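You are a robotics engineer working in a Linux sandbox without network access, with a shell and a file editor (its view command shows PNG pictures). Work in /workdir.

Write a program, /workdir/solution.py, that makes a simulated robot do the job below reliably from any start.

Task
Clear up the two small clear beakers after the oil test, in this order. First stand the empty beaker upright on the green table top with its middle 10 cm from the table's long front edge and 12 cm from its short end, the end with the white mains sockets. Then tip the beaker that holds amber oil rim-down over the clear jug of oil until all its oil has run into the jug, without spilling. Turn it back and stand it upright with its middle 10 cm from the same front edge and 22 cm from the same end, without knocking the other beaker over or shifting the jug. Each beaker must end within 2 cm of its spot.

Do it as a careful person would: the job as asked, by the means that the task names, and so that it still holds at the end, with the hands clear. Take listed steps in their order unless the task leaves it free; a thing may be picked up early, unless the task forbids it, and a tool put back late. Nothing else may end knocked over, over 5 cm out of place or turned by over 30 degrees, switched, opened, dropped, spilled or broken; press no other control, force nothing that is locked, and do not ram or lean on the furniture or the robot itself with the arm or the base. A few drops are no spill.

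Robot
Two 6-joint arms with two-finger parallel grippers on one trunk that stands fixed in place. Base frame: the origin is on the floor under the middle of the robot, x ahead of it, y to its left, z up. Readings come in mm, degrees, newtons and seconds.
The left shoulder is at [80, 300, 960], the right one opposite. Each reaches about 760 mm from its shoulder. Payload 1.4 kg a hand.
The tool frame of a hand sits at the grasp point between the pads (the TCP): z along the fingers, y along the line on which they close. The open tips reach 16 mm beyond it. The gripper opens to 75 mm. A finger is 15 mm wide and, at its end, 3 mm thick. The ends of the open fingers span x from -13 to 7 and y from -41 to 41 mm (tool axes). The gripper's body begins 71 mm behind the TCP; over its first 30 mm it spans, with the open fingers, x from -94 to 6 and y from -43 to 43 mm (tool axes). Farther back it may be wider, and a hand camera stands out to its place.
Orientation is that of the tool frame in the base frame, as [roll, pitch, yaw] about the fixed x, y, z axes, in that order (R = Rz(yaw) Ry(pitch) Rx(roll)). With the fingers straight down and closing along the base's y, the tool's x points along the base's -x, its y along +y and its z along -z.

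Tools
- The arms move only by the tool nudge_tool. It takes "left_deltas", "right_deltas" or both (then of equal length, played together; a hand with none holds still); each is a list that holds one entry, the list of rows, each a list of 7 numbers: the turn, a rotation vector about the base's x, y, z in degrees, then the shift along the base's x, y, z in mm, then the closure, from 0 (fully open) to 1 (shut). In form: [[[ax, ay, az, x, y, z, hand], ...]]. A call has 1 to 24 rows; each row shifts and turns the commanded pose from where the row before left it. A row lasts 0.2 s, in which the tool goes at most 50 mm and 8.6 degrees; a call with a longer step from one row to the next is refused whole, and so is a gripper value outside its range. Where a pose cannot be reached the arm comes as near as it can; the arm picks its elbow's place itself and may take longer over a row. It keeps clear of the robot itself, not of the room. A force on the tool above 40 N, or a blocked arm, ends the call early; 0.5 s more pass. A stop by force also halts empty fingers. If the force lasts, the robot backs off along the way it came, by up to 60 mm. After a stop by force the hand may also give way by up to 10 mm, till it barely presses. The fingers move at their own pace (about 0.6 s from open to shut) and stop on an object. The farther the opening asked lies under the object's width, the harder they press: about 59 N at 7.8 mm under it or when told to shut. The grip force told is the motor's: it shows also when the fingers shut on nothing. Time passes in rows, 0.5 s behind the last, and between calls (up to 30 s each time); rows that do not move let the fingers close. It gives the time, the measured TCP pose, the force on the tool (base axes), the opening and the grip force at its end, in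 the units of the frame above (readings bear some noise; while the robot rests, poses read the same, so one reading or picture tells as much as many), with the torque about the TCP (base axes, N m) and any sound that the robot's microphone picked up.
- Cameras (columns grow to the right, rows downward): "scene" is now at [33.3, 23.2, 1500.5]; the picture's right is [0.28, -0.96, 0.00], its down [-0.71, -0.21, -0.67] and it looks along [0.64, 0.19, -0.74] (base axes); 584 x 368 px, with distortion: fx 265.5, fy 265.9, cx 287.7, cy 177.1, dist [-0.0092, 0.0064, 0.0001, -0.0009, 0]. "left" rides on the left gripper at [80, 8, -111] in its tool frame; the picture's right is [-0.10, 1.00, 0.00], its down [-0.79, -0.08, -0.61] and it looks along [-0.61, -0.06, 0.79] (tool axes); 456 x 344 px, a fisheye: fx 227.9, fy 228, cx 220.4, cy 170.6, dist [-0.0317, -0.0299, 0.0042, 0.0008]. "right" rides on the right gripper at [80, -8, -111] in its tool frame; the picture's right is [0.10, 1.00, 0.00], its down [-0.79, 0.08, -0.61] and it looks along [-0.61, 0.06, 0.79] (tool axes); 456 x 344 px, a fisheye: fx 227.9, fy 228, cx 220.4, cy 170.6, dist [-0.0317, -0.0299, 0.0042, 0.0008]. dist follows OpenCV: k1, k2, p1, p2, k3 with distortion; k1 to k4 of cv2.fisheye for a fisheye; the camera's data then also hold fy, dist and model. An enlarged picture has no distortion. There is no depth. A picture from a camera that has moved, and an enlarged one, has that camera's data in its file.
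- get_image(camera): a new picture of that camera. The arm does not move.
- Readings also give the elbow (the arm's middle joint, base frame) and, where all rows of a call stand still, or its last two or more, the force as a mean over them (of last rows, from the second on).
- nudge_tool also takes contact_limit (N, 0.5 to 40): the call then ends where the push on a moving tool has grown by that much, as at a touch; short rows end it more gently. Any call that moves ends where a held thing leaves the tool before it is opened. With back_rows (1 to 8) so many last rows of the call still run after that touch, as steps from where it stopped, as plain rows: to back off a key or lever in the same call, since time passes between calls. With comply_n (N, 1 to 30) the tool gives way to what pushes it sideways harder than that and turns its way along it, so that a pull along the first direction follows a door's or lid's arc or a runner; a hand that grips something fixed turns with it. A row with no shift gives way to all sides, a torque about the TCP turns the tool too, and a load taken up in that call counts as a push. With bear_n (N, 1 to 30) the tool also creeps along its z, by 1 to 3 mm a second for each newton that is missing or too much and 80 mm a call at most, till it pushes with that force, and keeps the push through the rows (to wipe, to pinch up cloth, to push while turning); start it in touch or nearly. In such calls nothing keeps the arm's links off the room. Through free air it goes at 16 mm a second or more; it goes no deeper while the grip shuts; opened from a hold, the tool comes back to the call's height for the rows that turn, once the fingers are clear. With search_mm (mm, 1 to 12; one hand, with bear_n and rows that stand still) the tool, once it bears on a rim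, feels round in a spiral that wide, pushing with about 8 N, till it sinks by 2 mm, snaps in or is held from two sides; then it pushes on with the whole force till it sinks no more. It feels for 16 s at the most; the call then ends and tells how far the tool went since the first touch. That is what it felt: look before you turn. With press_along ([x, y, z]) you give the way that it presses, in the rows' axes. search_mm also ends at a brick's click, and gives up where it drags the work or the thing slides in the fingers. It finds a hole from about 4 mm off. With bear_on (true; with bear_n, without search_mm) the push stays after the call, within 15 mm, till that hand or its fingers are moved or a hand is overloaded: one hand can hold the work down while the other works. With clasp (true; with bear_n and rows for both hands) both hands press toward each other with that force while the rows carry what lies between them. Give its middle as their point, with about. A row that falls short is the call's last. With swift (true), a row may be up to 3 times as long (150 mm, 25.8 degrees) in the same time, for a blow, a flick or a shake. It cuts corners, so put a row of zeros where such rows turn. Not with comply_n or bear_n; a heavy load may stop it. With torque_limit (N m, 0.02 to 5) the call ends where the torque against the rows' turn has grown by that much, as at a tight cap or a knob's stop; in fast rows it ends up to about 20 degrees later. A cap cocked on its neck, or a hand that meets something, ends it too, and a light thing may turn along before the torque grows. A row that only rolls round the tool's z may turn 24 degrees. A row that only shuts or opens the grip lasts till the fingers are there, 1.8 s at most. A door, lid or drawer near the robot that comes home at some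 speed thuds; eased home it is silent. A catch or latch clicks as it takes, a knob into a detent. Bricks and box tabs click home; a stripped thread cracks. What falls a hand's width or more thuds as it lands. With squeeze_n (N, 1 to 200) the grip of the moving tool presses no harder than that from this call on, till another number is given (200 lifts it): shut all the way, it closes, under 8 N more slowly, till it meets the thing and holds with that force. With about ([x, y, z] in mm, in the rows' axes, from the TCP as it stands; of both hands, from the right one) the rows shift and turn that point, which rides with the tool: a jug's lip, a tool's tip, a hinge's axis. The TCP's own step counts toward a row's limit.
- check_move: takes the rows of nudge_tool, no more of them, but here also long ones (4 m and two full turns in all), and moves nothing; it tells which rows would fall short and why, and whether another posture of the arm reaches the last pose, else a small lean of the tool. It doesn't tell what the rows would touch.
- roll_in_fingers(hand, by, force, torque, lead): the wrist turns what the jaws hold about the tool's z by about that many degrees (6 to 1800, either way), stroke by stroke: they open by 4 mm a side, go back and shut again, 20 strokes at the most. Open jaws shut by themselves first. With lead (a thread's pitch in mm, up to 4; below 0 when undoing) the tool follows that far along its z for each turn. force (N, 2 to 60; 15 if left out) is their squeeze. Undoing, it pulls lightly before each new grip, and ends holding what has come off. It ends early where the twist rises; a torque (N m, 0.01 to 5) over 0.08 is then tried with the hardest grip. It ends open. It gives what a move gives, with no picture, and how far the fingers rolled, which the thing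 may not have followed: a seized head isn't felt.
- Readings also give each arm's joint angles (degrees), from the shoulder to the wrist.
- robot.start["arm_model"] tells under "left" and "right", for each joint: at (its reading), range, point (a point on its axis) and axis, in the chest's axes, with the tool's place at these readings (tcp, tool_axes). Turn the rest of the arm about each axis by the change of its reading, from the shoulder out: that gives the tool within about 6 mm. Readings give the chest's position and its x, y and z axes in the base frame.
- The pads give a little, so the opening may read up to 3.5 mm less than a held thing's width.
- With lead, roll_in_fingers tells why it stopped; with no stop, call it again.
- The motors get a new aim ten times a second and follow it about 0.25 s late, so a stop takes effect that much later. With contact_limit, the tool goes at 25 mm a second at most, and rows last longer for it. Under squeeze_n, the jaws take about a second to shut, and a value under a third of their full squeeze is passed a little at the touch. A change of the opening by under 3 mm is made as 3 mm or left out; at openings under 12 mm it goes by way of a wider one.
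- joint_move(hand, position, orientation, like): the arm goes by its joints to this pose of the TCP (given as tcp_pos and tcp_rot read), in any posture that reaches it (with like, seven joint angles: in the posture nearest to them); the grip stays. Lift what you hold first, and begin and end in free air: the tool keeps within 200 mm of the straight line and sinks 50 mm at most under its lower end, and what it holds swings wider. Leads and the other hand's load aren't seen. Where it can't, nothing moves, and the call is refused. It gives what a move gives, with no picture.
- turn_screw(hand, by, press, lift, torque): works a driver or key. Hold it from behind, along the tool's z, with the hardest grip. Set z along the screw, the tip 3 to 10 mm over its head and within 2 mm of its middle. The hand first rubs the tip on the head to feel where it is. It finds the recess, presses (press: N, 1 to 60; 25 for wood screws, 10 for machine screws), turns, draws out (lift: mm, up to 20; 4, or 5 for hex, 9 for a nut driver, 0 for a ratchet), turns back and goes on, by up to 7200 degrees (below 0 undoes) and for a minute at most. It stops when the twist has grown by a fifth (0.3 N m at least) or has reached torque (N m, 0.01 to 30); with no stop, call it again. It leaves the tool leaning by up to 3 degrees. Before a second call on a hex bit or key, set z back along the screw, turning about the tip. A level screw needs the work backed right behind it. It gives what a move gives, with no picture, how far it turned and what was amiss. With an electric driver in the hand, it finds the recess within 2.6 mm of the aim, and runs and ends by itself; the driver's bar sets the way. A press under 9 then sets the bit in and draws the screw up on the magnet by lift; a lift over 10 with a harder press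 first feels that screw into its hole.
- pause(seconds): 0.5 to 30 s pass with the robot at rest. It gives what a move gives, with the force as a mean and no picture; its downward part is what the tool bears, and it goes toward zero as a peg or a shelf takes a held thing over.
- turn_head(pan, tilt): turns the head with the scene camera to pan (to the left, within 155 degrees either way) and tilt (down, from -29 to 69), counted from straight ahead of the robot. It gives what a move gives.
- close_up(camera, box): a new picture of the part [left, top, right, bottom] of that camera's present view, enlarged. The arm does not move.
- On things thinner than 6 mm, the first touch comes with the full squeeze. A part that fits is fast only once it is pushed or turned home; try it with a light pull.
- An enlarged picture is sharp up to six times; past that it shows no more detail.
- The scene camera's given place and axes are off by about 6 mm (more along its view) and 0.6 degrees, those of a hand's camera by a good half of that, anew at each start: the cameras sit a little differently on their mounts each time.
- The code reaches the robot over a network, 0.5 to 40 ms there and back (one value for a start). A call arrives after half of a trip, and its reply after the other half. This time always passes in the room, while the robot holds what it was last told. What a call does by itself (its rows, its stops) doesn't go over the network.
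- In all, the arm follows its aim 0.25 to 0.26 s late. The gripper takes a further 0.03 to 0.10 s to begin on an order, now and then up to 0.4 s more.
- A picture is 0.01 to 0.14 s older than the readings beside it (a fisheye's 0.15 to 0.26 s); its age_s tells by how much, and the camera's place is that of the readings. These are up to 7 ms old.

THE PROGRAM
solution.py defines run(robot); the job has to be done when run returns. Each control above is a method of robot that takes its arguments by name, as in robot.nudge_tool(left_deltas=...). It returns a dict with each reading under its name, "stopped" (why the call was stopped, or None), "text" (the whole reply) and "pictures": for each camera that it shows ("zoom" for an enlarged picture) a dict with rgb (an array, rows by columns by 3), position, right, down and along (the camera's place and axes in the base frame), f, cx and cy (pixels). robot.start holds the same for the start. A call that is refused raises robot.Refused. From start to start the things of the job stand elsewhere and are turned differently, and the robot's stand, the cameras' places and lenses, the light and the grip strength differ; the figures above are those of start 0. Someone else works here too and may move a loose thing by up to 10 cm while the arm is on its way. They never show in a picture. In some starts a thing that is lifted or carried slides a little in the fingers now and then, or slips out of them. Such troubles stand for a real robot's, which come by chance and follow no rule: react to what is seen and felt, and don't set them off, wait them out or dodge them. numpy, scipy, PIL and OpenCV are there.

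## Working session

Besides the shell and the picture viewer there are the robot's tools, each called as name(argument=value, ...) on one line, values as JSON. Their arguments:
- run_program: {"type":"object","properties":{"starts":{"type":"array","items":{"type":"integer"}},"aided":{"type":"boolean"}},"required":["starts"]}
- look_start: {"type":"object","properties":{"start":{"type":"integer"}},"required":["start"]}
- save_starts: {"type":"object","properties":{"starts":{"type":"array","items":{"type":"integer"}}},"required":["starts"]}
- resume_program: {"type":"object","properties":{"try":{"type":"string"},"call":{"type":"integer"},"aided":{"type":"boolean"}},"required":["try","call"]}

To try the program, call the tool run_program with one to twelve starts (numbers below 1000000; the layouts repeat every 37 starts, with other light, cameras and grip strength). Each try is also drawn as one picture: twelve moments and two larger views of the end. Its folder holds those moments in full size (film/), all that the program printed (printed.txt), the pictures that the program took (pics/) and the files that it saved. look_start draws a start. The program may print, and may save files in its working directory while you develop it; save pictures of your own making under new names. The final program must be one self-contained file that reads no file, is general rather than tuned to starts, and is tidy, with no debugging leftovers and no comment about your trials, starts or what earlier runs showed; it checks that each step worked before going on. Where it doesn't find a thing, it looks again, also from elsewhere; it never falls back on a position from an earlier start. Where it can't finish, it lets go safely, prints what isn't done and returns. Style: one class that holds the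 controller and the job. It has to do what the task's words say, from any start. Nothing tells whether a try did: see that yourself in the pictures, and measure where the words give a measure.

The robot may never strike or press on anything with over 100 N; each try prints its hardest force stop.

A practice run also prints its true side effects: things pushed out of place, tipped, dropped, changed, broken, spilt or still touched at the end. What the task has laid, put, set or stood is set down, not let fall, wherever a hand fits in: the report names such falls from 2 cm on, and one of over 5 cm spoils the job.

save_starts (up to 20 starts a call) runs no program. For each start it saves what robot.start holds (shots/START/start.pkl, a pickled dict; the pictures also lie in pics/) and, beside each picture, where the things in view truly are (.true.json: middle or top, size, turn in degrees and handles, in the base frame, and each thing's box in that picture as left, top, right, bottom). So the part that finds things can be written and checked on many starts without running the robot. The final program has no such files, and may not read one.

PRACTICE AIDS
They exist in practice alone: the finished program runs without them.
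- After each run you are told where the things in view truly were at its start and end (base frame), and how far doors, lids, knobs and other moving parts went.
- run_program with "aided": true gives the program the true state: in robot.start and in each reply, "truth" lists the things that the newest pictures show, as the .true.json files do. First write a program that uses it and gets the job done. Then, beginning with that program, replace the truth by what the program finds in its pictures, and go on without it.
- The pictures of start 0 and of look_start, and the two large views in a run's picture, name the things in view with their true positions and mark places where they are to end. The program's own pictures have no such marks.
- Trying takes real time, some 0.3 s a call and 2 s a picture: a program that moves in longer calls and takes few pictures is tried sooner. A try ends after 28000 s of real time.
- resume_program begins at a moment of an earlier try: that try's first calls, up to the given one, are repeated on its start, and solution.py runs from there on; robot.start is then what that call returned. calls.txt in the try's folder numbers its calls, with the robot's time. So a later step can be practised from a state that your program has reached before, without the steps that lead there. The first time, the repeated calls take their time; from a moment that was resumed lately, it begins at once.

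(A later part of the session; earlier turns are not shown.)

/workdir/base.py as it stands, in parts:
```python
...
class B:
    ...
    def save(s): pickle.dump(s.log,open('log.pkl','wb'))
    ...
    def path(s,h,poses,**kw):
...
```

run_program(starts=[2021,2022,2023,2024,2025,2026,2027,2028,2029,2030,2031,2032])

```text
start 2021: the program ran to its end; ended at 251 s after 172 calls; force stops 0; side effects: none; picture: runs/032_start2021/film.png
truly, at the start (base frame, mm): graduated beaker middle [506.0, 108.0, 840.0], turned 158.0 degrees; green table top top [500.0, 50.0, 800.0], turned -90.0 degrees; spray beaker middle [484.0, 210.0, 840.0], turned -95.0 degrees; oil jug middle [528.0, 362.0, 872.0], turned -162.0 degrees; tare key middle [688.0, -146.0, 842.0], slid to -0.0 (shut 0.0, open 2.0); parts scale middle [772.0, -100.0, 829.0], turned -90.0 degrees; socket latch button middle [750.0, 285.0, 883.0], slid to -0.0 (shut 0.0, open 4.0)
truly, at the end (base frame, mm): graduated beaker middle [478.0, -201.0, 840.0], turned 134.0 degrees; green table top top [500.0, 50.0, 800.0], turned -90.0 degrees; spray beaker middle [478.0, -106.0, 840.0], turned 179.0 degrees; oil jug middle [528.0, 362.0, 872.0], turned -162.0 degrees
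truly, parts that move: tare key slides from 0 (shut) to 2 (open) mm: -0 at the start, -0 to -0 on the way, -0 at the end; socket latch button slides from 0 (shut) to 4 (open) mm: -0 at the start, -0 to -0 on the way, -0 at the end; power key slides from 0 (shut) to 2 (open) mm: -0 at the start, -0 to -0 on the way, -0 at the end; test key slides from 0 (shut) to 2 (open) mm: -0 at the start, -0 to -0 on the way, -0 at the end; ohm key slides from 0 (shut) to 2 (open) mm: -0 at the start, -0 to -0 on the way, -0 at the end
Setback: the hand's camera does not show the empty beaker where it should be.
The oil beaker is emptied and both beakers stand on their spots.

start 2022: the program ran to its end; ended at 188 s after 123 calls; force stops 0; side effects: none; picture: runs/032_start2022/film.png
truly, at the start (base frame, mm): graduated beaker middle [590.0, -66.0, 840.0], turned -110.0 degrees; green table top top [600.0, 50.0, 800.0], turned -90.0 degrees; spray beaker middle [570.0, 37.0, 840.0], turned -90.0 degrees; oil jug middle [593.0, 204.0, 872.0], turned 13.0 degrees; tare key middle [788.0, -146.0, 842.0], slid to -0.0 (shut 0.0, open 2.0)
truly, at the end (base frame, mm): graduated beaker middle [583.0, -199.0, 840.0], turned -113.0 degrees; green table top top [600.0, 50.0, 800.0], turned -90.0 degrees; spray beaker middle [579.0, -101.0, 840.0], turned -159.0 degrees; oil jug middle [593.0, 204.0, 872.0], turned 13.0 degrees
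truly, parts that move: tare key slides from 0 (shut) to 2 (open) mm: -0 at the start, -0 to -0 on the way, -0 at the end; power key slides from 0 (shut) to 2 (open) mm: -0 at the start, -0 to -0 on the way, -0 at the end; test key slides from 0 (shut) to 2 (open) mm: -0 at the start, -0 to -0 on the way, -0 at the end; ohm key slides from 0 (shut) to 2 (open) mm: -0 at the start, -0 to -0 on the way, -0 at the end; socket latch button slides from 0 (shut) to 4 (open) mm: -0 at the start, -0 to -0 on the way, -0 at the end
Setback: the hand's camera does not show the empty beaker where it should be.
The oil beaker is emptied and both beakers stand on their spots.

start 2023: the program ran to its end; ended at 198 s after 133 calls; force stops 0; side effects: none; picture: runs/032_start2023/film.png
truly, at the start (base frame, mm): graduated beaker middle [500.0, -211.0, 840.0], turned -90.0 degrees; green table top top [450.0, 50.0, 800.0], turned -90.0 degrees; spray beaker middle [445.0, -107.0, 840.0], turned -72.0 degrees; oil jug middle [459.0, 83.0, 872.0], turned -123.0 degrees; tare key middle [638.0, -146.0, 842.0], slid to -0.0 (shut 0.0, open 2.0); socket latch button middle [700.0, 285.0, 883.0], slid to -0.0 (shut 0.0, open 4.0); test key middle [708.0, 161.0, 863.0], slid to -0.0 (shut 0.0, open 2.0); power key middle [708.0, 106.0, 863.0], slid to -0.0 (shut 0.0, open 2.0); parts scale middle [722.0, -100.0, 829.0], turned -90.0 degrees; ohm key middle [757.0, 132.0, 863.0], slid to -0.0 (shut 0.0, open 2.0)
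truly, at the end (base frame, mm): graduated beaker middle [426.0, -196.0, 840.0], turned -70.0 degrees; green table top top [450.0, 50.0, 800.0], turned -90.0 degrees; spray beaker middle [431.0, -98.0, 840.0], turned -60.0 degrees; oil jug middle [459.0, 83.0, 872.0], turned -123.0 degrees
truly, parts that move: tare key slides from 0 (shut) to 2 (open) mm: -0 at the start, -0 to -0 on the way, -0 at the end; socket latch button slides from 0 (shut) to 4 (open) mm: -0 at the start, -0 to -0 on the way, -0 at the end; test key slides from 0 (shut) to 2 (open) mm: -0 at the start, -0 to -0 on the way, -0 at the end; power key slides from 0 (shut) to 2 (open) mm: -0 at the start, -0 to -0 on the way, -0 at the end; ohm key slides from 0 (shut) to 2 (open) mm: -0 at the start, -0 to -0 on the way, -0 at the end
Setback: the hand's camera does not show the oil beaker where it should be.
The oil beaker is emptied and both beakers stand on their spots.

start 2024: the program ran to its end; ended at 230 s after 160 calls; force stops 0; side effects: none; picture: runs/032_start2024/film.png
truly, at the start (base frame, mm): graduated beaker middle [507.0, -260.0, 840.0], turned 164.0 degrees; green table top top [450.0, 0.0, 800.0], turned -90.0 degrees; spray beaker middle [423.0, -84.0, 840.0], turned -172.0 degrees; oil jug middle [484.0, 129.0, 872.0], turned 50.0 degrees; tare key middle [638.0, -196.0, 842.0], slid to -0.0 (shut 0.0, open 2.0); socket latch button middle [700.0, 235.0, 883.0], slid to -0.0 (shut 0.0, open 4.0); parts scale middle [722.0, -150.0, 829.0], turned -90.0 degrees; test key middle [708.0, 111.0, 863.0], slid to -0.0 (shut 0.0, open 2.0); power key middle [708.0, 56.0, 863.0], slid to -0.0 (shut 0.0, open 2.0); ohm key middle [757.0,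 82.0, 863.0], slid to -0.0 (shut 0.0, open 2.0)
truly, at the end (base frame, mm): graduated beaker middle [435.0, -255.0, 840.0], turned 148.0 degrees; green table top top [450.0, 0.0, 800.0], turned -90.0 degrees; spray beaker middle [431.0, -159.0, 840.0], turned 148.0 degrees; oil jug middle [484.0, 129.0, 872.0], turned 50.0 degrees
truly, parts that move: tare key slides from 0 (shut) to 2 (open) mm: -0 at the start, -0 to -0 on the way, -0 at the end; socket latch button slides from 0 (shut) to 4 (open) mm: -0 at the start, -0 to -0 on the way, -0 at the end; test key slides from 0 (shut) to 2 (open) mm: -0 at the start, -0 to -0 on the way, -0 at the end; power key slides from 0 (shut) to 2 (open) mm: -0 at the start, -0 to -0 on the way, -0 at the end; ohm key slides from 0 (shut) to 2 (open) mm: -0 at the start, -0 to -0 on the way, -0 at the end
The oil beaker is emptied and both beakers stand on their spots.

start 2025: the program ran to its end; ended at 167 s after 109 calls; force stops 0; side effects: none; picture: runs/032_start2025/film.png
truly, at the start (base frame, mm): graduated beaker middle [558.0, 9.0, 840.0], turned -167.0 degrees; green table top top [500.0, 0.0, 800.0], turned -90.0 degrees; spray beaker middle [463.0, 212.0, 840.0], turned -81.0 degrees; oil jug middle [510.0, 365.0, 872.0], turned -90.0 degrees; tare key middle [688.0, -196.0, 842.0], slid to -0.0 (shut 0.0, open 2.0); parts scale middle [772.0, -150.0, 829.0], turned -90.0 degrees; socket latch button middle [750.0, 235.0, 883.0], slid to -0.0 (shut 0.0, open 4.0)
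truly, at the end (base frame, mm): graduated beaker middle [480.0, -251.0, 840.0], turned 172.0 degrees; green table top top [500.0, 0.0, 800.0], turned -90.0 degrees; spray beaker middle [476.0, -152.0, 840.0], turned -178.0 degrees; oil jug middle [510.0, 365.0, 872.0], turned -90.0 degrees
truly, parts that move: tare key slides from 0 (shut) to 2 (open) mm: -0 at the start, -0 to -0 on the way, -0 at the end; socket latch button slides from 0 (shut) to 4 (open) mm: -0 at the start, -0 to -0 on the way, -0 at the end; power key slides from 0 (shut) to 2 (open) mm: -0 at the start, -0 to -0 on the way, -0 at the end; test key slides from 0 (shut) to 2 (open) mm: -0 at the start, -0 to -0 on the way, -0 at the end; ohm key slides from 0 (shut) to 2 (open) mm: -0 at the start, -0 to -0 on the way, -0 at the end
The oil beaker is emptied and both beakers stand on their spots.

start 2026: the program ran to its end; ended at 187 s after 119 calls; force stops 0; side effects: none; picture: runs/032_start2026/film.png
truly, at the start (base frame, mm): graduated beaker middle [526.0, -90.0, 840.0], turned -166.0 degrees; green table top top [500.0, -50.0, 800.0], turned -90.0 degrees; spray beaker middle [492.0, 27.0, 840.0], turned -107.0 degrees; oil jug middle [507.0, 278.0, 872.0], turned -174.0 degrees; parts scale middle [772.0, -200.0, 829.0], turned -90.0 degrees
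truly, at the end (base frame, mm): graduated beaker middle [483.0, -295.0, 840.0], turned 120.0 degrees; green table top top [500.0, -50.0, 800.0], turned -90.0 degrees; spray beaker middle [483.0, -197.0, 840.0], turned -165.0 degrees; oil jug middle [507.0, 278.0, 872.0], turned -174.0 degrees
truly, parts that move: tare key slides from 0 (shut) to 2 (open) mm: -0 at the start, -0 to -0 on the way, -0 at the end; power key slides from 0 (shut) to 2 (open) mm: -0 at the start, -0 to -0 on the way, -0 at the end; test key slides from 0 (shut) to 2 (open) mm: -0 at the start, -0 to -0 on the way, -0 at the end; ohm key slides from 0 (shut) to 2 (open) mm: -0 at the start, -0 to -0 on the way, -0 at the end; socket latch button slides from 0 (shut) to 4 (open) mm: -0 at the start, -0 to -0 on the way, -0 at the end
Setback: something on the table has been moved.
The oil beaker is emptied and both beakers stand on their spots.

start 2027: the program ran to its end; ended at 173 s after 115 calls; force stops 0; side effects: none; picture: runs/032_start2027/film.png
truly, at the start (base frame, mm): graduated beaker middle [503.0, -108.0, 840.0], turned -143.0 degrees; green table top top [450.0, 0.0, 800.0], turned -90.0 degrees; spray beaker middle [471.0, 14.0, 840.0], turned -110.0 degrees; oil jug middle [523.0, 202.0, 872.0], turned 144.0 degrees; tare key middle [638.0, -196.0, 842.0], slid to -0.0 (shut 0.0, open 2.0); parts scale middle [722.0, -150.0, 829.0], turned -90.0 degrees; socket latch button middle [700.0, 235.0, 883.0], slid to -0.0 (shut 0.0, open 4.0); test key middle [708.0, 111.0, 863.0], slid to -0.0 (shut 0.0, open 2.0)
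truly, at the end (base frame, mm): graduated beaker middle [435.0, -249.0, 840.0], turned 163.0 degrees; green table top top [450.0, 0.0, 800.0], turned -90.0 degrees; spray beaker middle [429.0, -149.0, 840.0], turned -174.0 degrees; oil jug middle [523.0, 202.0, 872.0], turned 144.0 degrees
truly, parts that move: tare key slides from 0 (shut) to 2 (open) mm: -0 at the start, -0 to -0 on the way, -0 at the end; socket latch button slides from 0 (shut) to 4 (open) mm: -0 at the start, -0 to -0 on the way, -0 at the end; test key slides from 0 (shut) to 2 (open) mm: -0 at the start, -0 to -0 on the way, -0 at the end; power key slides from 0 (shut) to 2 (open) mm: -0 at the start, -0 to -0 on the way, -0 at the end; ohm key slides from 0 (shut) to 2 (open) mm: -0 at the start, -0 to -0 on the way, -0 at the end
The oil beaker is emptied and both beakers stand on their spots.

start 2028: the program ran to its end; ended at 200 s after 131 calls; force stops 0; side effects: none; picture: runs/032_start2028/film.png
truly, at the start (base frame, mm): graduated beaker middle [437.0, -95.0, 840.0], turned -58.0 degrees; green table top top [530.0, 35.0, 800.0], turned -135.0 degrees; spray beaker middle [464.0, 37.0, 840.0], turned -130.0 degrees; oil jug middle [628.0, 133.0, 872.0], turned -170.0 degrees; tare key middle [525.0, -236.0, 842.0], slid to -0.0 (shut 0.0, open 2.0); parts scale middle [616.0, -263.0, 829.0], turned -135.0 degrees; lead tester cord middle [751.0, -389.0, 812.0]; power key middle [752.0, -107.0, 863.0], slid to -0.0 (shut 0.0, open 2.0); ohm key middle [805.0, -124.0, 863.0], slid to -0.0 (shut 0.0, open 2.0)
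truly, at the end (base frame, mm): graduated beaker middle [341.0, -129.0, 840.0], turned -92.0 degrees; green table top top [530.0, 35.0, 800.0], turned -135.0 degrees; spray beaker middle [409.0, -56.0, 840.0], turned 159.0 degrees; oil jug middle [628.0, 133.0, 872.0], turned -170.0 degrees
truly, parts that move: tare key slides from 0 (shut) to 2 (open) mm: -0 at the start, -0 to -0 on the way, -0 at the end; power key slides from 0 (shut) to 2 (open) mm: -0 at the start, -0 to -0 on the way, -0 at the end; ohm key slides from 0 (shut) to 2 (open) mm: -0 at the start, -0 to -0 on the way, -0 at the end; test key slides from 0 (shut) to 2 (open) mm: -0 at the start, -0 to -0 on the way, -0 at the end; socket latch button slides from 0 (shut) to 4 (open) mm: -0 at the start, -0 to -0 on the way, -0 at the end
Setback: the hand's camera does not show the empty beaker where it should be.
Setback: the left hand has come down on something.
The oil beaker is emptied and both beakers stand on their spots.

start 2029: the program ran to its end; ended at 188 s after 117 calls; force stops 0; side effects: none; picture: runs/032_start2029/film.png
truly, at the start (base frame, mm): graduated beaker middle [551.0, -138.0, 840.0], turned -143.0 degrees; green table top top [500.0, 50.0, 800.0], turned -90.0 degrees; spray beaker middle [481.0, 14.0, 840.0], turned 20.0 degrees; oil jug middle [519.0, 251.0, 872.0], turned 95.0 degrees; tare key middle [688.0, -146.0, 842.0], slid to -0.0 (shut 0.0, open 2.0); parts scale middle [772.0, -100.0, 829.0], turned -90.0 degrees; socket latch button middle [750.0, 285.0, 883.0], slid to -0.0 (shut 0.0, open 4.0)
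truly, at the end (base frame, mm): graduated beaker middle [487.0, -200.0, 840.0], turned 178.0 degrees; green table top top [500.0, 50.0, 800.0], turned -90.0 degrees; spray beaker middle [478.0, -93.0, 840.0], turned -4.0 degrees; oil jug middle [519.0, 251.0, 872.0], turned 95.0 degrees
truly, parts that move: tare key slides from 0 (shut) to 2 (open) mm: -0 at the start, -0 to -0 on the way, -0 at the end; socket latch button slides from 0 (shut) to 4 (open) mm: -0 at the start, -0 to -0 on the way, -0 at the end; power key slides from 0 (shut) to 2 (open) mm: -0 at the start, -0 to -0 on the way, -0 at the end; test key slides from 0 (shut) to 2 (open) mm: -0 at the start, -0 to -0 on the way, -0 at the end; ohm key slides from 0 (shut) to 2 (open) mm: -0 at the start, -0 to -0 on the way, -0 at the end
Setback: the hand's camera does not show the oil beaker where it should be.
The oil beaker is emptied and both beakers stand on their spots.

start 2030: the program ran to its end; ended at 302 s after 221 calls; force stops 0; side effects: none; picture: runs/032_start2030/film.png
truly, at the start (base frame, mm): graduated beaker middle [532.0, -35.0, 840.0], turned -70.0 degrees; green table top top [530.0, -35.0, 800.0], turned -135.0 degrees; spray beaker middle [611.0, 88.0, 840.0], turned -135.0 degrees; oil jug middle [755.0, 198.0, 872.0], turned 37.0 degrees; tare key middle [525.0, -307.0, 842.0], slid to -0.0 (shut 0.0, open 2.0); parts scale middle [616.0, -334.0, 829.0], turned -135.0 degrees; power key middle [752.0, -178.0, 863.0], slid to -0.0 (shut 0.0, open 2.0); lead tester cord middle [751.0, -460.0, 812.0]; lead tester plug middle [680.0, -607.0, 910.0], turned 135.0 degrees; ohm key middle [805.0, -194.0, 863.0], slid to -0.0 (shut 0.0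, open 2.0); test key middle [791.0, -139.0, 863.0], slid to -0.0 (shut 0.0, open 2.0)
truly, at the end (base frame, mm): graduated beaker middle [341.0, -204.0, 840.0], turned -117.0 degrees; green table top top [530.0, -35.0, 800.0], turned -135.0 degrees; spray beaker middle [411.0, -125.0, 840.0], turned 156.0 degrees; oil jug middle [756.0, 198.0, 872.0], turned 37.0 degrees; tare key middle [525.0, -307.0, 842.0], slid to -0.0 (shut 0.0, open 2.0)
truly, parts that move: tare key slides from 0 (shut) to 2 (open) mm: -0 at the start, -0 to -0 on the way, -0 at the end; power key slides from 0 (shut) to 2 (open) mm: -0 at the start, -0 to -0 on the way, -0 at the end; ohm key slides from 0 (shut) to 2 (open) mm: -0 at the start, -0 to -0 on the way, -0 at the end; test key slides from 0 (shut) to 2 (open) mm: -0 at the start, -0 to -0 on the way, -0 at the end; socket latch button slides from 0 (shut) to 4 (open) mm: -0 at the start, -0 to -0 on the way, -0 at the end
The oil beaker is emptied and both beakers stand on their spots.

start 2031: the program ran to its end; ended at 182 s after 123 calls; force stops 0; side effects: none; picture: runs/032_start2031/film.png
truly, at the start (base frame, mm): graduated beaker middle [448.0, -174.0, 840.0], turned 131.0 degrees; green table top top [450.0, 0.0, 800.0], turned -90.0 degrees; spray beaker middle [406.0, -31.0, 840.0], turned -90.0 degrees; oil jug middle [465.0, 198.0, 872.0], turned -16.0 degrees; tare key middle [638.0, -196.0, 842.0], slid to -0.0 (shut 0.0, open 2.0); socket latch button middle [700.0, 235.0, 883.0], slid to -0.0 (shut 0.0, open 4.0); parts scale middle [722.0, -150.0, 829.0], turned -90.0 degrees; test key middle [708.0, 111.0, 863.0], slid to -0.0 (shut 0.0, open 2.0)
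truly, at the end (base frame, mm): graduated beaker middle [434.0, -251.0, 840.0], turned 133.0 degrees; green table top top [450.0, 0.0, 800.0], turned -90.0 degrees; spray beaker middle [426.0, -152.0, 840.0], turned -114.0 degrees; oil jug middle [465.0, 198.0, 872.0], turned -16.0 degrees
truly, parts that move: tare key slides from 0 (shut) to 2 (open) mm: -0 at the start, -0 to -0 on the way, -0 at the end; socket latch button slides from 0 (shut) to 4 (open) mm: -0 at the start, -0 to -0 on the way, -0 at the end; test key slides from 0 (shut) to 2 (open) mm: -0 at the start, -0 to -0 on the way, -0 at the end; power key slides from 0 (shut) to 2 (open) mm: -0 at the start, -0 to -0 on the way, -0 at the end; ohm key slides from 0 (shut) to 2 (open) mm: -0 at the start, -0 to -0 on the way, -0 at the end
Setback: the hand's camera does not show the empty beaker where it should be.
The oil beaker is emptied and both beakers stand on their spots.

start 2032: the program ran to its end; ended at 225 s after 165 calls; force stops 0; side effects: none; picture: runs/032_start2032/film.png
truly, at the start (base frame, mm): graduated beaker middle [608.0, -57.0, 840.0], turned -60.0 degrees; green table top top [600.0, -50.0, 800.0], turned -90.0 degrees; spray beaker middle [554.0, 98.0, 840.0], turned 39.0 degrees; oil jug middle [601.0, 254.0, 872.0], turned 12.0 degrees; tare key middle [788.0, -246.0, 842.0], slid to -0.0 (shut 0.0, open 2.0)
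truly, at the end (base frame, mm): graduated beaker middle [578.0, -298.0, 840.0], turned -54.0 degrees; green table top top [600.0, -50.0, 800.0], turned -90.0 degrees; spray beaker middle [580.0, -202.0, 840.0], turned -26.0 degrees; oil jug middle [601.0, 254.0, 872.0], turned 12.0 degrees
truly, parts that move: tare key slides from 0 (shut) to 2 (open) mm: -0 at the start, -0 to -0 on the way, -0 at the end; power key slides from 0 (shut) to 2 (open) mm: -0 at the start, -0 to -0 on the way, -0 at the end; test key slides from 0 (shut) to 2 (open) mm: -0 at the start, -0 to -0 on the way, -0 at the end; ohm key slides from 0 (shut) to 2 (open) mm: -0 at the start, -0 to -0 on the way, -0 at the end; socket latch button slides from 0 (shut) to 4 (open) mm: -0 at the start, -0 to -0 on the way, -0 at the end
The oil beaker is emptied and both beakers stand on their spots.
```

```bash
cd /workdir && md5sum solution.py && wc -l solution.py && ls runs | tail -15 && ls runs/032_start2028 && cat runs/032_start2028/printed.txt && grep -nE "open\(|np\.load|pickle|imwrite|truth|savez" solution.py
```

```text
a097aad645df0ccbddd2f76520ba86f4  solution.py
1031 solution.py
029_start2013
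030_start2013
031_start2010
032_start2021
032_start2022
032_start2023
032_start2024
032_start2025
032_start2026
032_start2027
032_start2028
032_start2029
032_start2030
032_start2031
032_start2032
calls.txt
film
film.png
pics
printed.txt
solution.py
Setback: the hand's camera does not show the empty beaker where it should be.
Setback: the left hand has come down on something.
The oil beaker is emptied and both beakers stand on their spots.
```

View /workdir/runs/032_start2028/film.png

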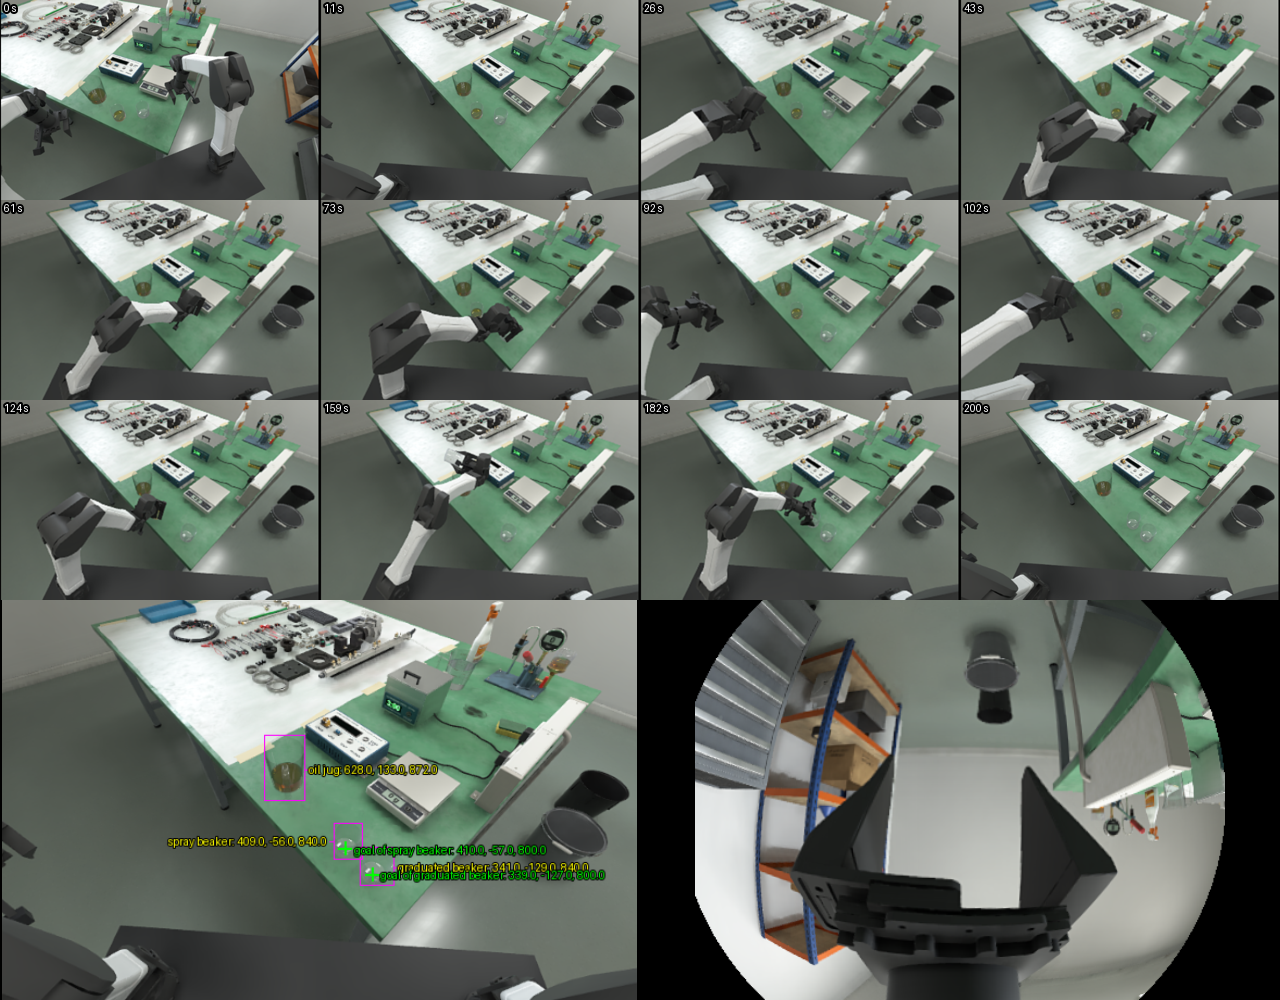

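```bash
cd /workdir && ls runs/032_start2028/film runs/032_start2028/pics | head -80 && for d in runs/032_start20*; do echo "$d $(md5sum < $d/solution.py | cut -c1-8) :: $(tr '\n' '|' < $d/printed.txt)"; done; cat runs/032_start2028/calls.txt | cut -c1-170 | sed -n 1,70p
```

```text
runs/032_start2028/film:
00_0s.png
01_11s.png
02_26s.png
03_43s.png
04_61s.png
05_73s.png
06_92s.png
07_102s.png
08_124s.png
09_159s.png
10_182s.png
11_200s.png

runs/032_start2028/pics:
000_left.json
000_left.png
000_right.json
000_right.png
000_scene.json
000_scene.png
005_scene.json
005_scene.png
006_zoom.json
006_zoom.png
008_scene.json
008_scene.png
009_zoom.json
009_zoom.png
010_zoom.json
010_zoom.png
011_zoom.json
011_zoom.png
015_zoom.json
015_zoom.png
016_zoom.json
016_zoom.png
018_zoom.json
018_zoom.png
023_scene.json
023_scene.png
024_zoom.json
024_zoom.png
025_zoom.json
025_zoom.png
026_zoom.json
026_zoom.png
030_zoom.json
030_zoom.png
031_zoom.json
031_zoom.png
033_zoom.json
033_zoom.png
037_zoom.json
037_zoom.png
040_zoom.json
040_zoom.png
045_zoom.json
045_zoom.png
047_zoom.json
047_zoom.png
055_zoom.json
055_zoom.png
057_zoom.json
057_zoom.png
058_zoom.json
058_zoom.png
066_zoom.json
066_zoom.png
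067_zoom.json
067_zoom.png
070_zoom.json
070_zoom.png
087_scene.json
087_scene.png
088_zoom.json
088_zoom.png
089_zoom.json
089_zoom.png
090_zoom.json
runs/032_start2021 a097aad6 :: Setback: the hand's camera does not show the empty beaker where it should be.|The oil beaker is emptied and both beakers stand on their spots.|
runs/032_start2022 a097aad6 :: Setback: the hand's camera does not show the empty beaker where it should be.|The oil beaker is emptied and both beakers stand on their spots.|
runs/032_start2023 a097aad6 :: Setback: the hand's camera does not show the oil beaker where it should be.|The oil beaker is emptied and both beakers stand on their spots.|
runs/032_start2024 a097aad6 :: The oil beaker is emptied and both beakers stand on their spots.|
runs/032_start2025 a097aad6 :: The oil beaker is emptied and both beakers stand on their spots.|
runs/032_start2026 a097aad6 :: Setback: something on the table has been moved.|The oil beaker is emptied and both beakers stand on their spots.|
runs/032_start2027 a097aad6 :: The oil beaker is emptied and both beakers stand on their spots.|
runs/032_start2028 a097aad6 :: Setback: the hand's camera does not show the empty beaker where it should be.|Setback: the left hand has come down on something.|The oil beaker is emptied and both beakers stand on their spots.|
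runs/032_start2029 a097aad6 :: Setback: the hand's camera does not show the oil beaker where it should be.|The oil beaker is emptied and both beakers stand on their spots.|
runs/032_start2030 a097aad6 :: The oil beaker is emptied and both beakers stand on their spots.|
runs/032_start2031 a097aad6 :: Setback: the hand's camera does not show the empty beaker where it should be.|The oil beaker is emptied and both beakers stand on their spots.|
runs/032_start2032 a097aad6 :: The oil beaker is emptied and both beakers stand on their spots.|
1 4.1 s nudge_tool
2 8.1 s nudge_tool
3 9.4 s turn_head
4 9.4 s get_image
5 9.5 s close_up
6 10.6 s turn_head
7 10.7 s get_image
8 10.7 s close_up
9 10.8 s close_up
10 11.3 s close_up
11 14.7 s nudge_tool
12 17.8 s nudge_tool
13 17.8 s close_up
14 18.4 s close_up
15 19.4 s nudge_tool
16 19.5 s close_up
17 25.5 s nudge_tool
18 28.6 s nudge_tool
19 29.7 s turn_head
20 29.7 s get_image
21 29.7 s close_up
22 29.8 s close_up
23 30.4 s close_up
24 34.0 s nudge_tool
25 37.1 s nudge_tool
26 37.2 s close_up
27 37.8 s close_up
28 38.8 s nudge_tool
29 38.9 s close_up
30 43.4 s nudge_tool
31 44.4 s nudge_tool
32 44.4 s close_up
33 46.8 s nudge_tool
34 47.7 s nudge_tool
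35 47.8 s close_up
36 49.9 s nudge_tool
37 50.8 s nudge_tool
38 51.7 s nudge_tool
39 51.8 s close_up
40 53.6 s nudge_tool
41 53.6 s close_up
42 55.8 s nudge_tool
43 56.7 s nudge_tool
44 58.7 s nudge_tool
45 60.0 s nudge_tool
46 61.1 s nudge_tool
47 61.2 s close_up
48 65.3 s nudge_tool
49 65.3 s close_up
50 65.9 s close_up
51 67.9 s nudge_tool
52 69.0 s nudge_tool
53 70.2 s nudge_tool
54 71.1 s nudge_tool
55 73.1 s nudge_tool
56 73.1 s close_up
57 73.7 s close_up
58 75.0 s nudge_tool
59 76.0 s nudge_tool
60 76.0 s close_up
61 77.2 s nudge_tool
62 78.4 s nudge_tool
63 79.3 s nudge_tool
64 80.3 s nudge_tool
65 81.2 s nudge_tool
66 82.1 s nudge_tool
67 83.1 s nudge_tool
68 84.0 s nudge_tool
69 85.9 s nudge_tool
70 88.3 s nudge_tool
```

```bash
cd /workdir && python3 - <<'E'
import glob, os
from PIL import Image, ImageDraw
ds=sorted(glob.glob('runs/032_start20*'))
W,H=480,330
M=Image.new('RGB',(W*4,H*3))
for i,d in enumerate(ds):
    im=Image.open(d+'/film.png').convert('RGB')
    c=im.crop((960,400,1280,600))
    fs=sorted(glob.glob(d+'/film/*'))
    sc=[f for f in fs if f.endswith(('.png','.jpg'))]
    print(d,[os.path.basename(f) for f in sc[-3:]], Image.open(sc[-1]).size)
E
```

```text
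runs/032_start2021 ['09_194s.png', '10_230s.png', '11_251s.png'] (640, 400)
runs/032_start2022 ['09_155s.png', '10_173s.png', '11_188s.png'] (640, 400)
runs/032_start2023 ['09_164s.png', '10_183s.png', '11_198s.png'] (640, 400)
runs/032_start2024 ['09_176s.png', '10_212s.png', '11_230s.png'] (640, 400)
runs/032_start2025 ['09_135s.png', '10_162s.png', '11_167s.png'] (640, 400)
runs/032_start2026 ['09_146s.png', '10_173s.png', '11_187s.png'] (640, 400)
runs/032_start2027 ['09_141s.png', '10_168s.png', '11_173s.png'] (640, 400)
runs/032_start2028 ['09_159s.png', '10_182s.png', '11_200s.png'] (640, 400)
runs/032_start2029 ['09_154s.png', '10_174s.png', '11_188s.png'] (640, 400)
runs/032_start2030 ['09_220s.png', '10_261s.png', '11_302s.png'] (640, 400)
runs/032_start2031 ['09_149s.png', '10_168s.png', '11_182s.png'] (640, 400)
runs/032_start2032 ['09_172s.png', '10_207s.png', '11_225s.png'] (640, 400)
```

```bash
cd /workdir && python3 - <<'E'
import glob, os
from PIL import Image, ImageDraw
ds=sorted(glob.glob('runs/032_start20*'))
W,H=480,400
M=Image.new('RGB',(W*4,H*3))
for i,d in enumerate(ds):
    f=sorted(glob.glob(d+'/film/*.png'))[-1]
    im=Image.open(f).convert('RGB').crop((170,110,470,360)).resize((W,H),Image.LANCZOS)
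    ImageDraw.Draw(im).text((5,5),d[-4:],fill=(255,255,0))
    M.paste(im,((i%4)*W,(i//4)*H))
M.save('/tmp/ends032.png')
E
grep -n "come down on" -B14 -A6 solution.py
```

```text
295-
296-    def reach(self, hand, place, axes, sideways=2.0, tries=4):
297-        """Goes straight to a pose, and on by what friction leaves of the way, but does not bear down."""
298-        push = 0.0
299-        for _ in range(tries):
300-            here, turned = self.pose(hand)
301-            miss = place - here
302-            if abs(miss @ axes[:, 1]) < sideways and np.linalg.norm(miss) < 3 * sideways and \
303-                    np.linalg.norm(turn_between(turned, axes)) < 2:
304-                break
305-            self.follow(hand, [place], [axes], 0.4)
306-            push += self.pose(hand)[0][2] - place[2]
307-            if push > 28:
308-                self.nudge(hand, [np.r_[0, 0, 0, min(push, 45) * UP], np.zeros(6)])
309:                raise self.Setback(f"the {hand} hand has come down on something")
310-        if np.linalg.norm(place - self.pose(hand)[0]) > 15:
311-            raise self.Setback(f"the {hand} hand did not get where it should")
312-
313-    def set_fingers(self, hand, closure):
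314-        self.closure[hand] = closure
315-        self.nudge(hand, np.zeros((6, 6)))
```

View /tmp/ends032.png

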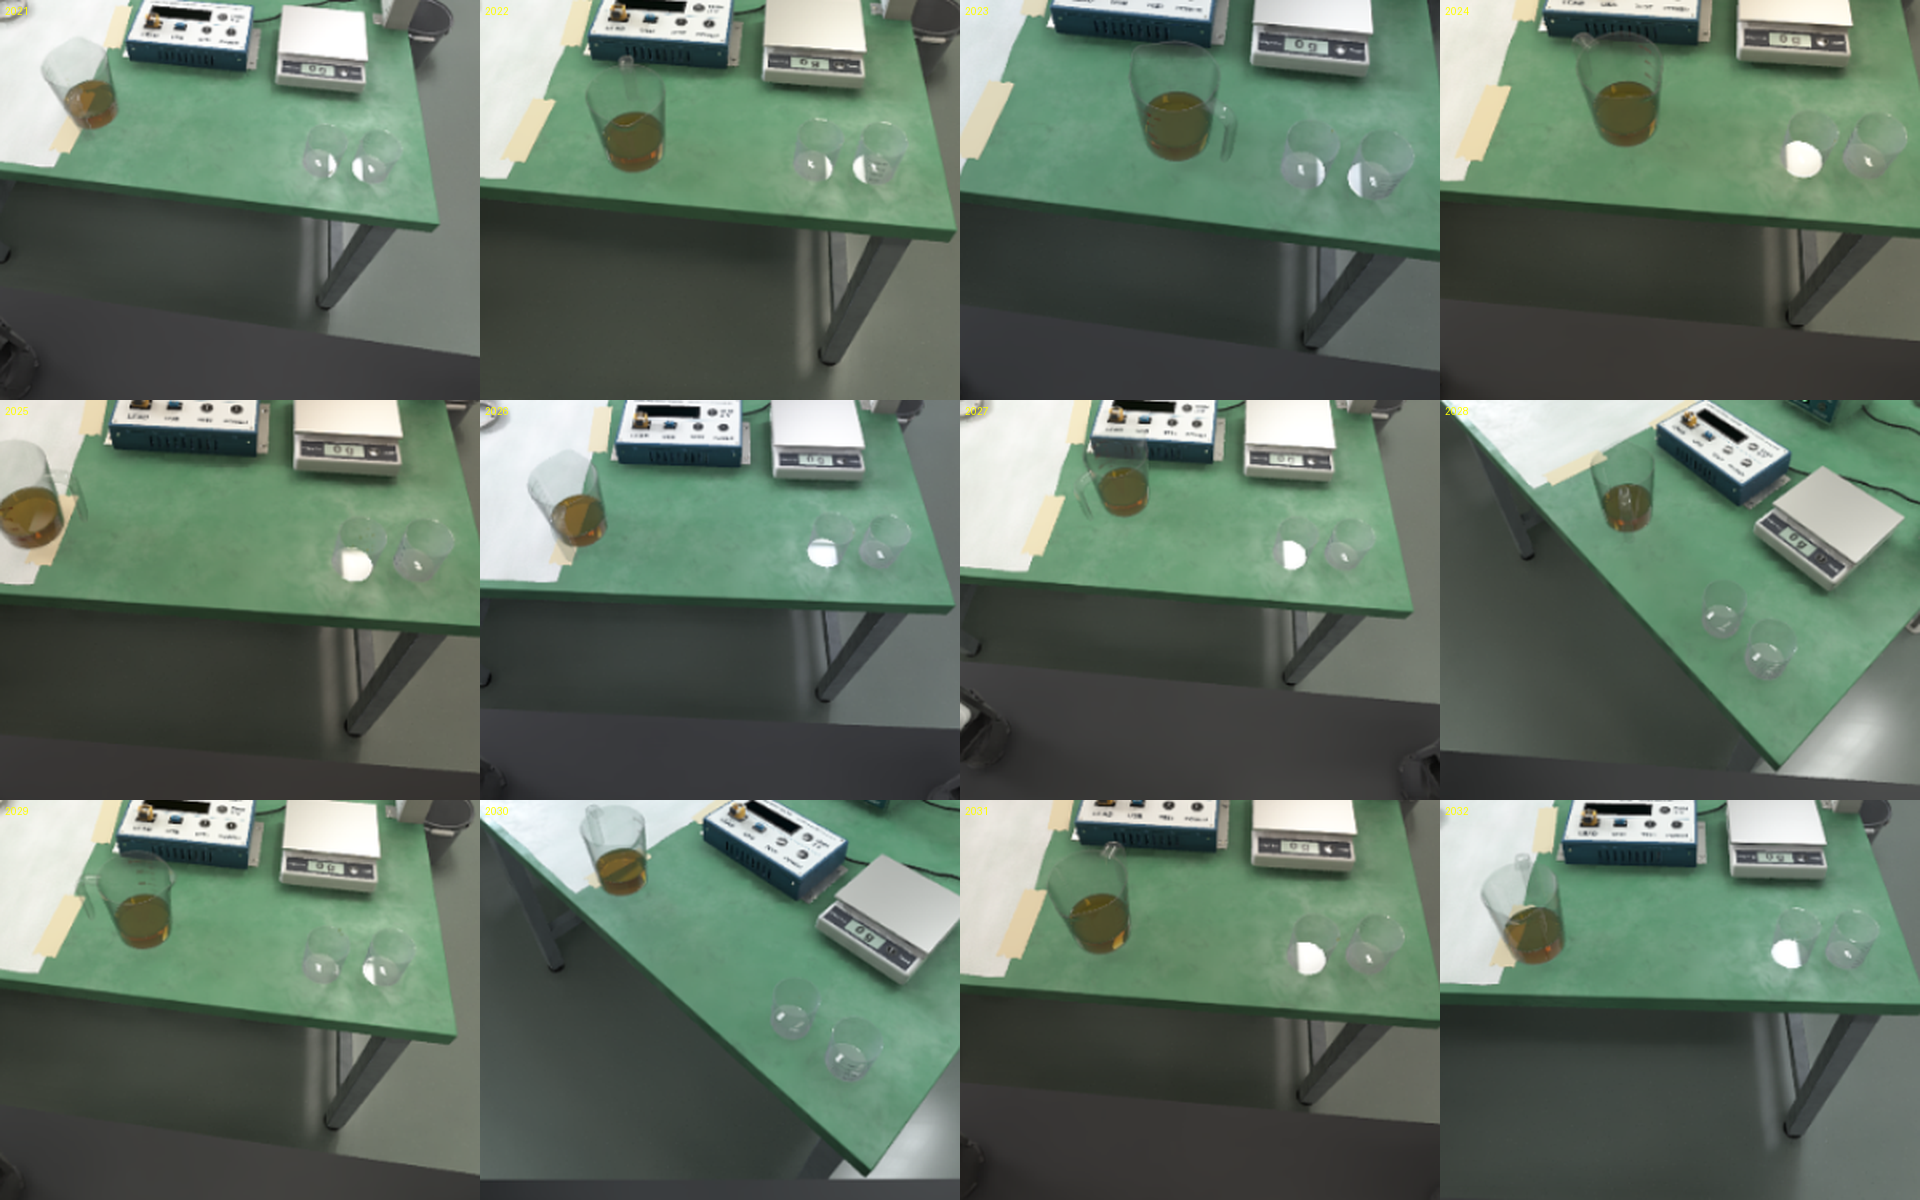

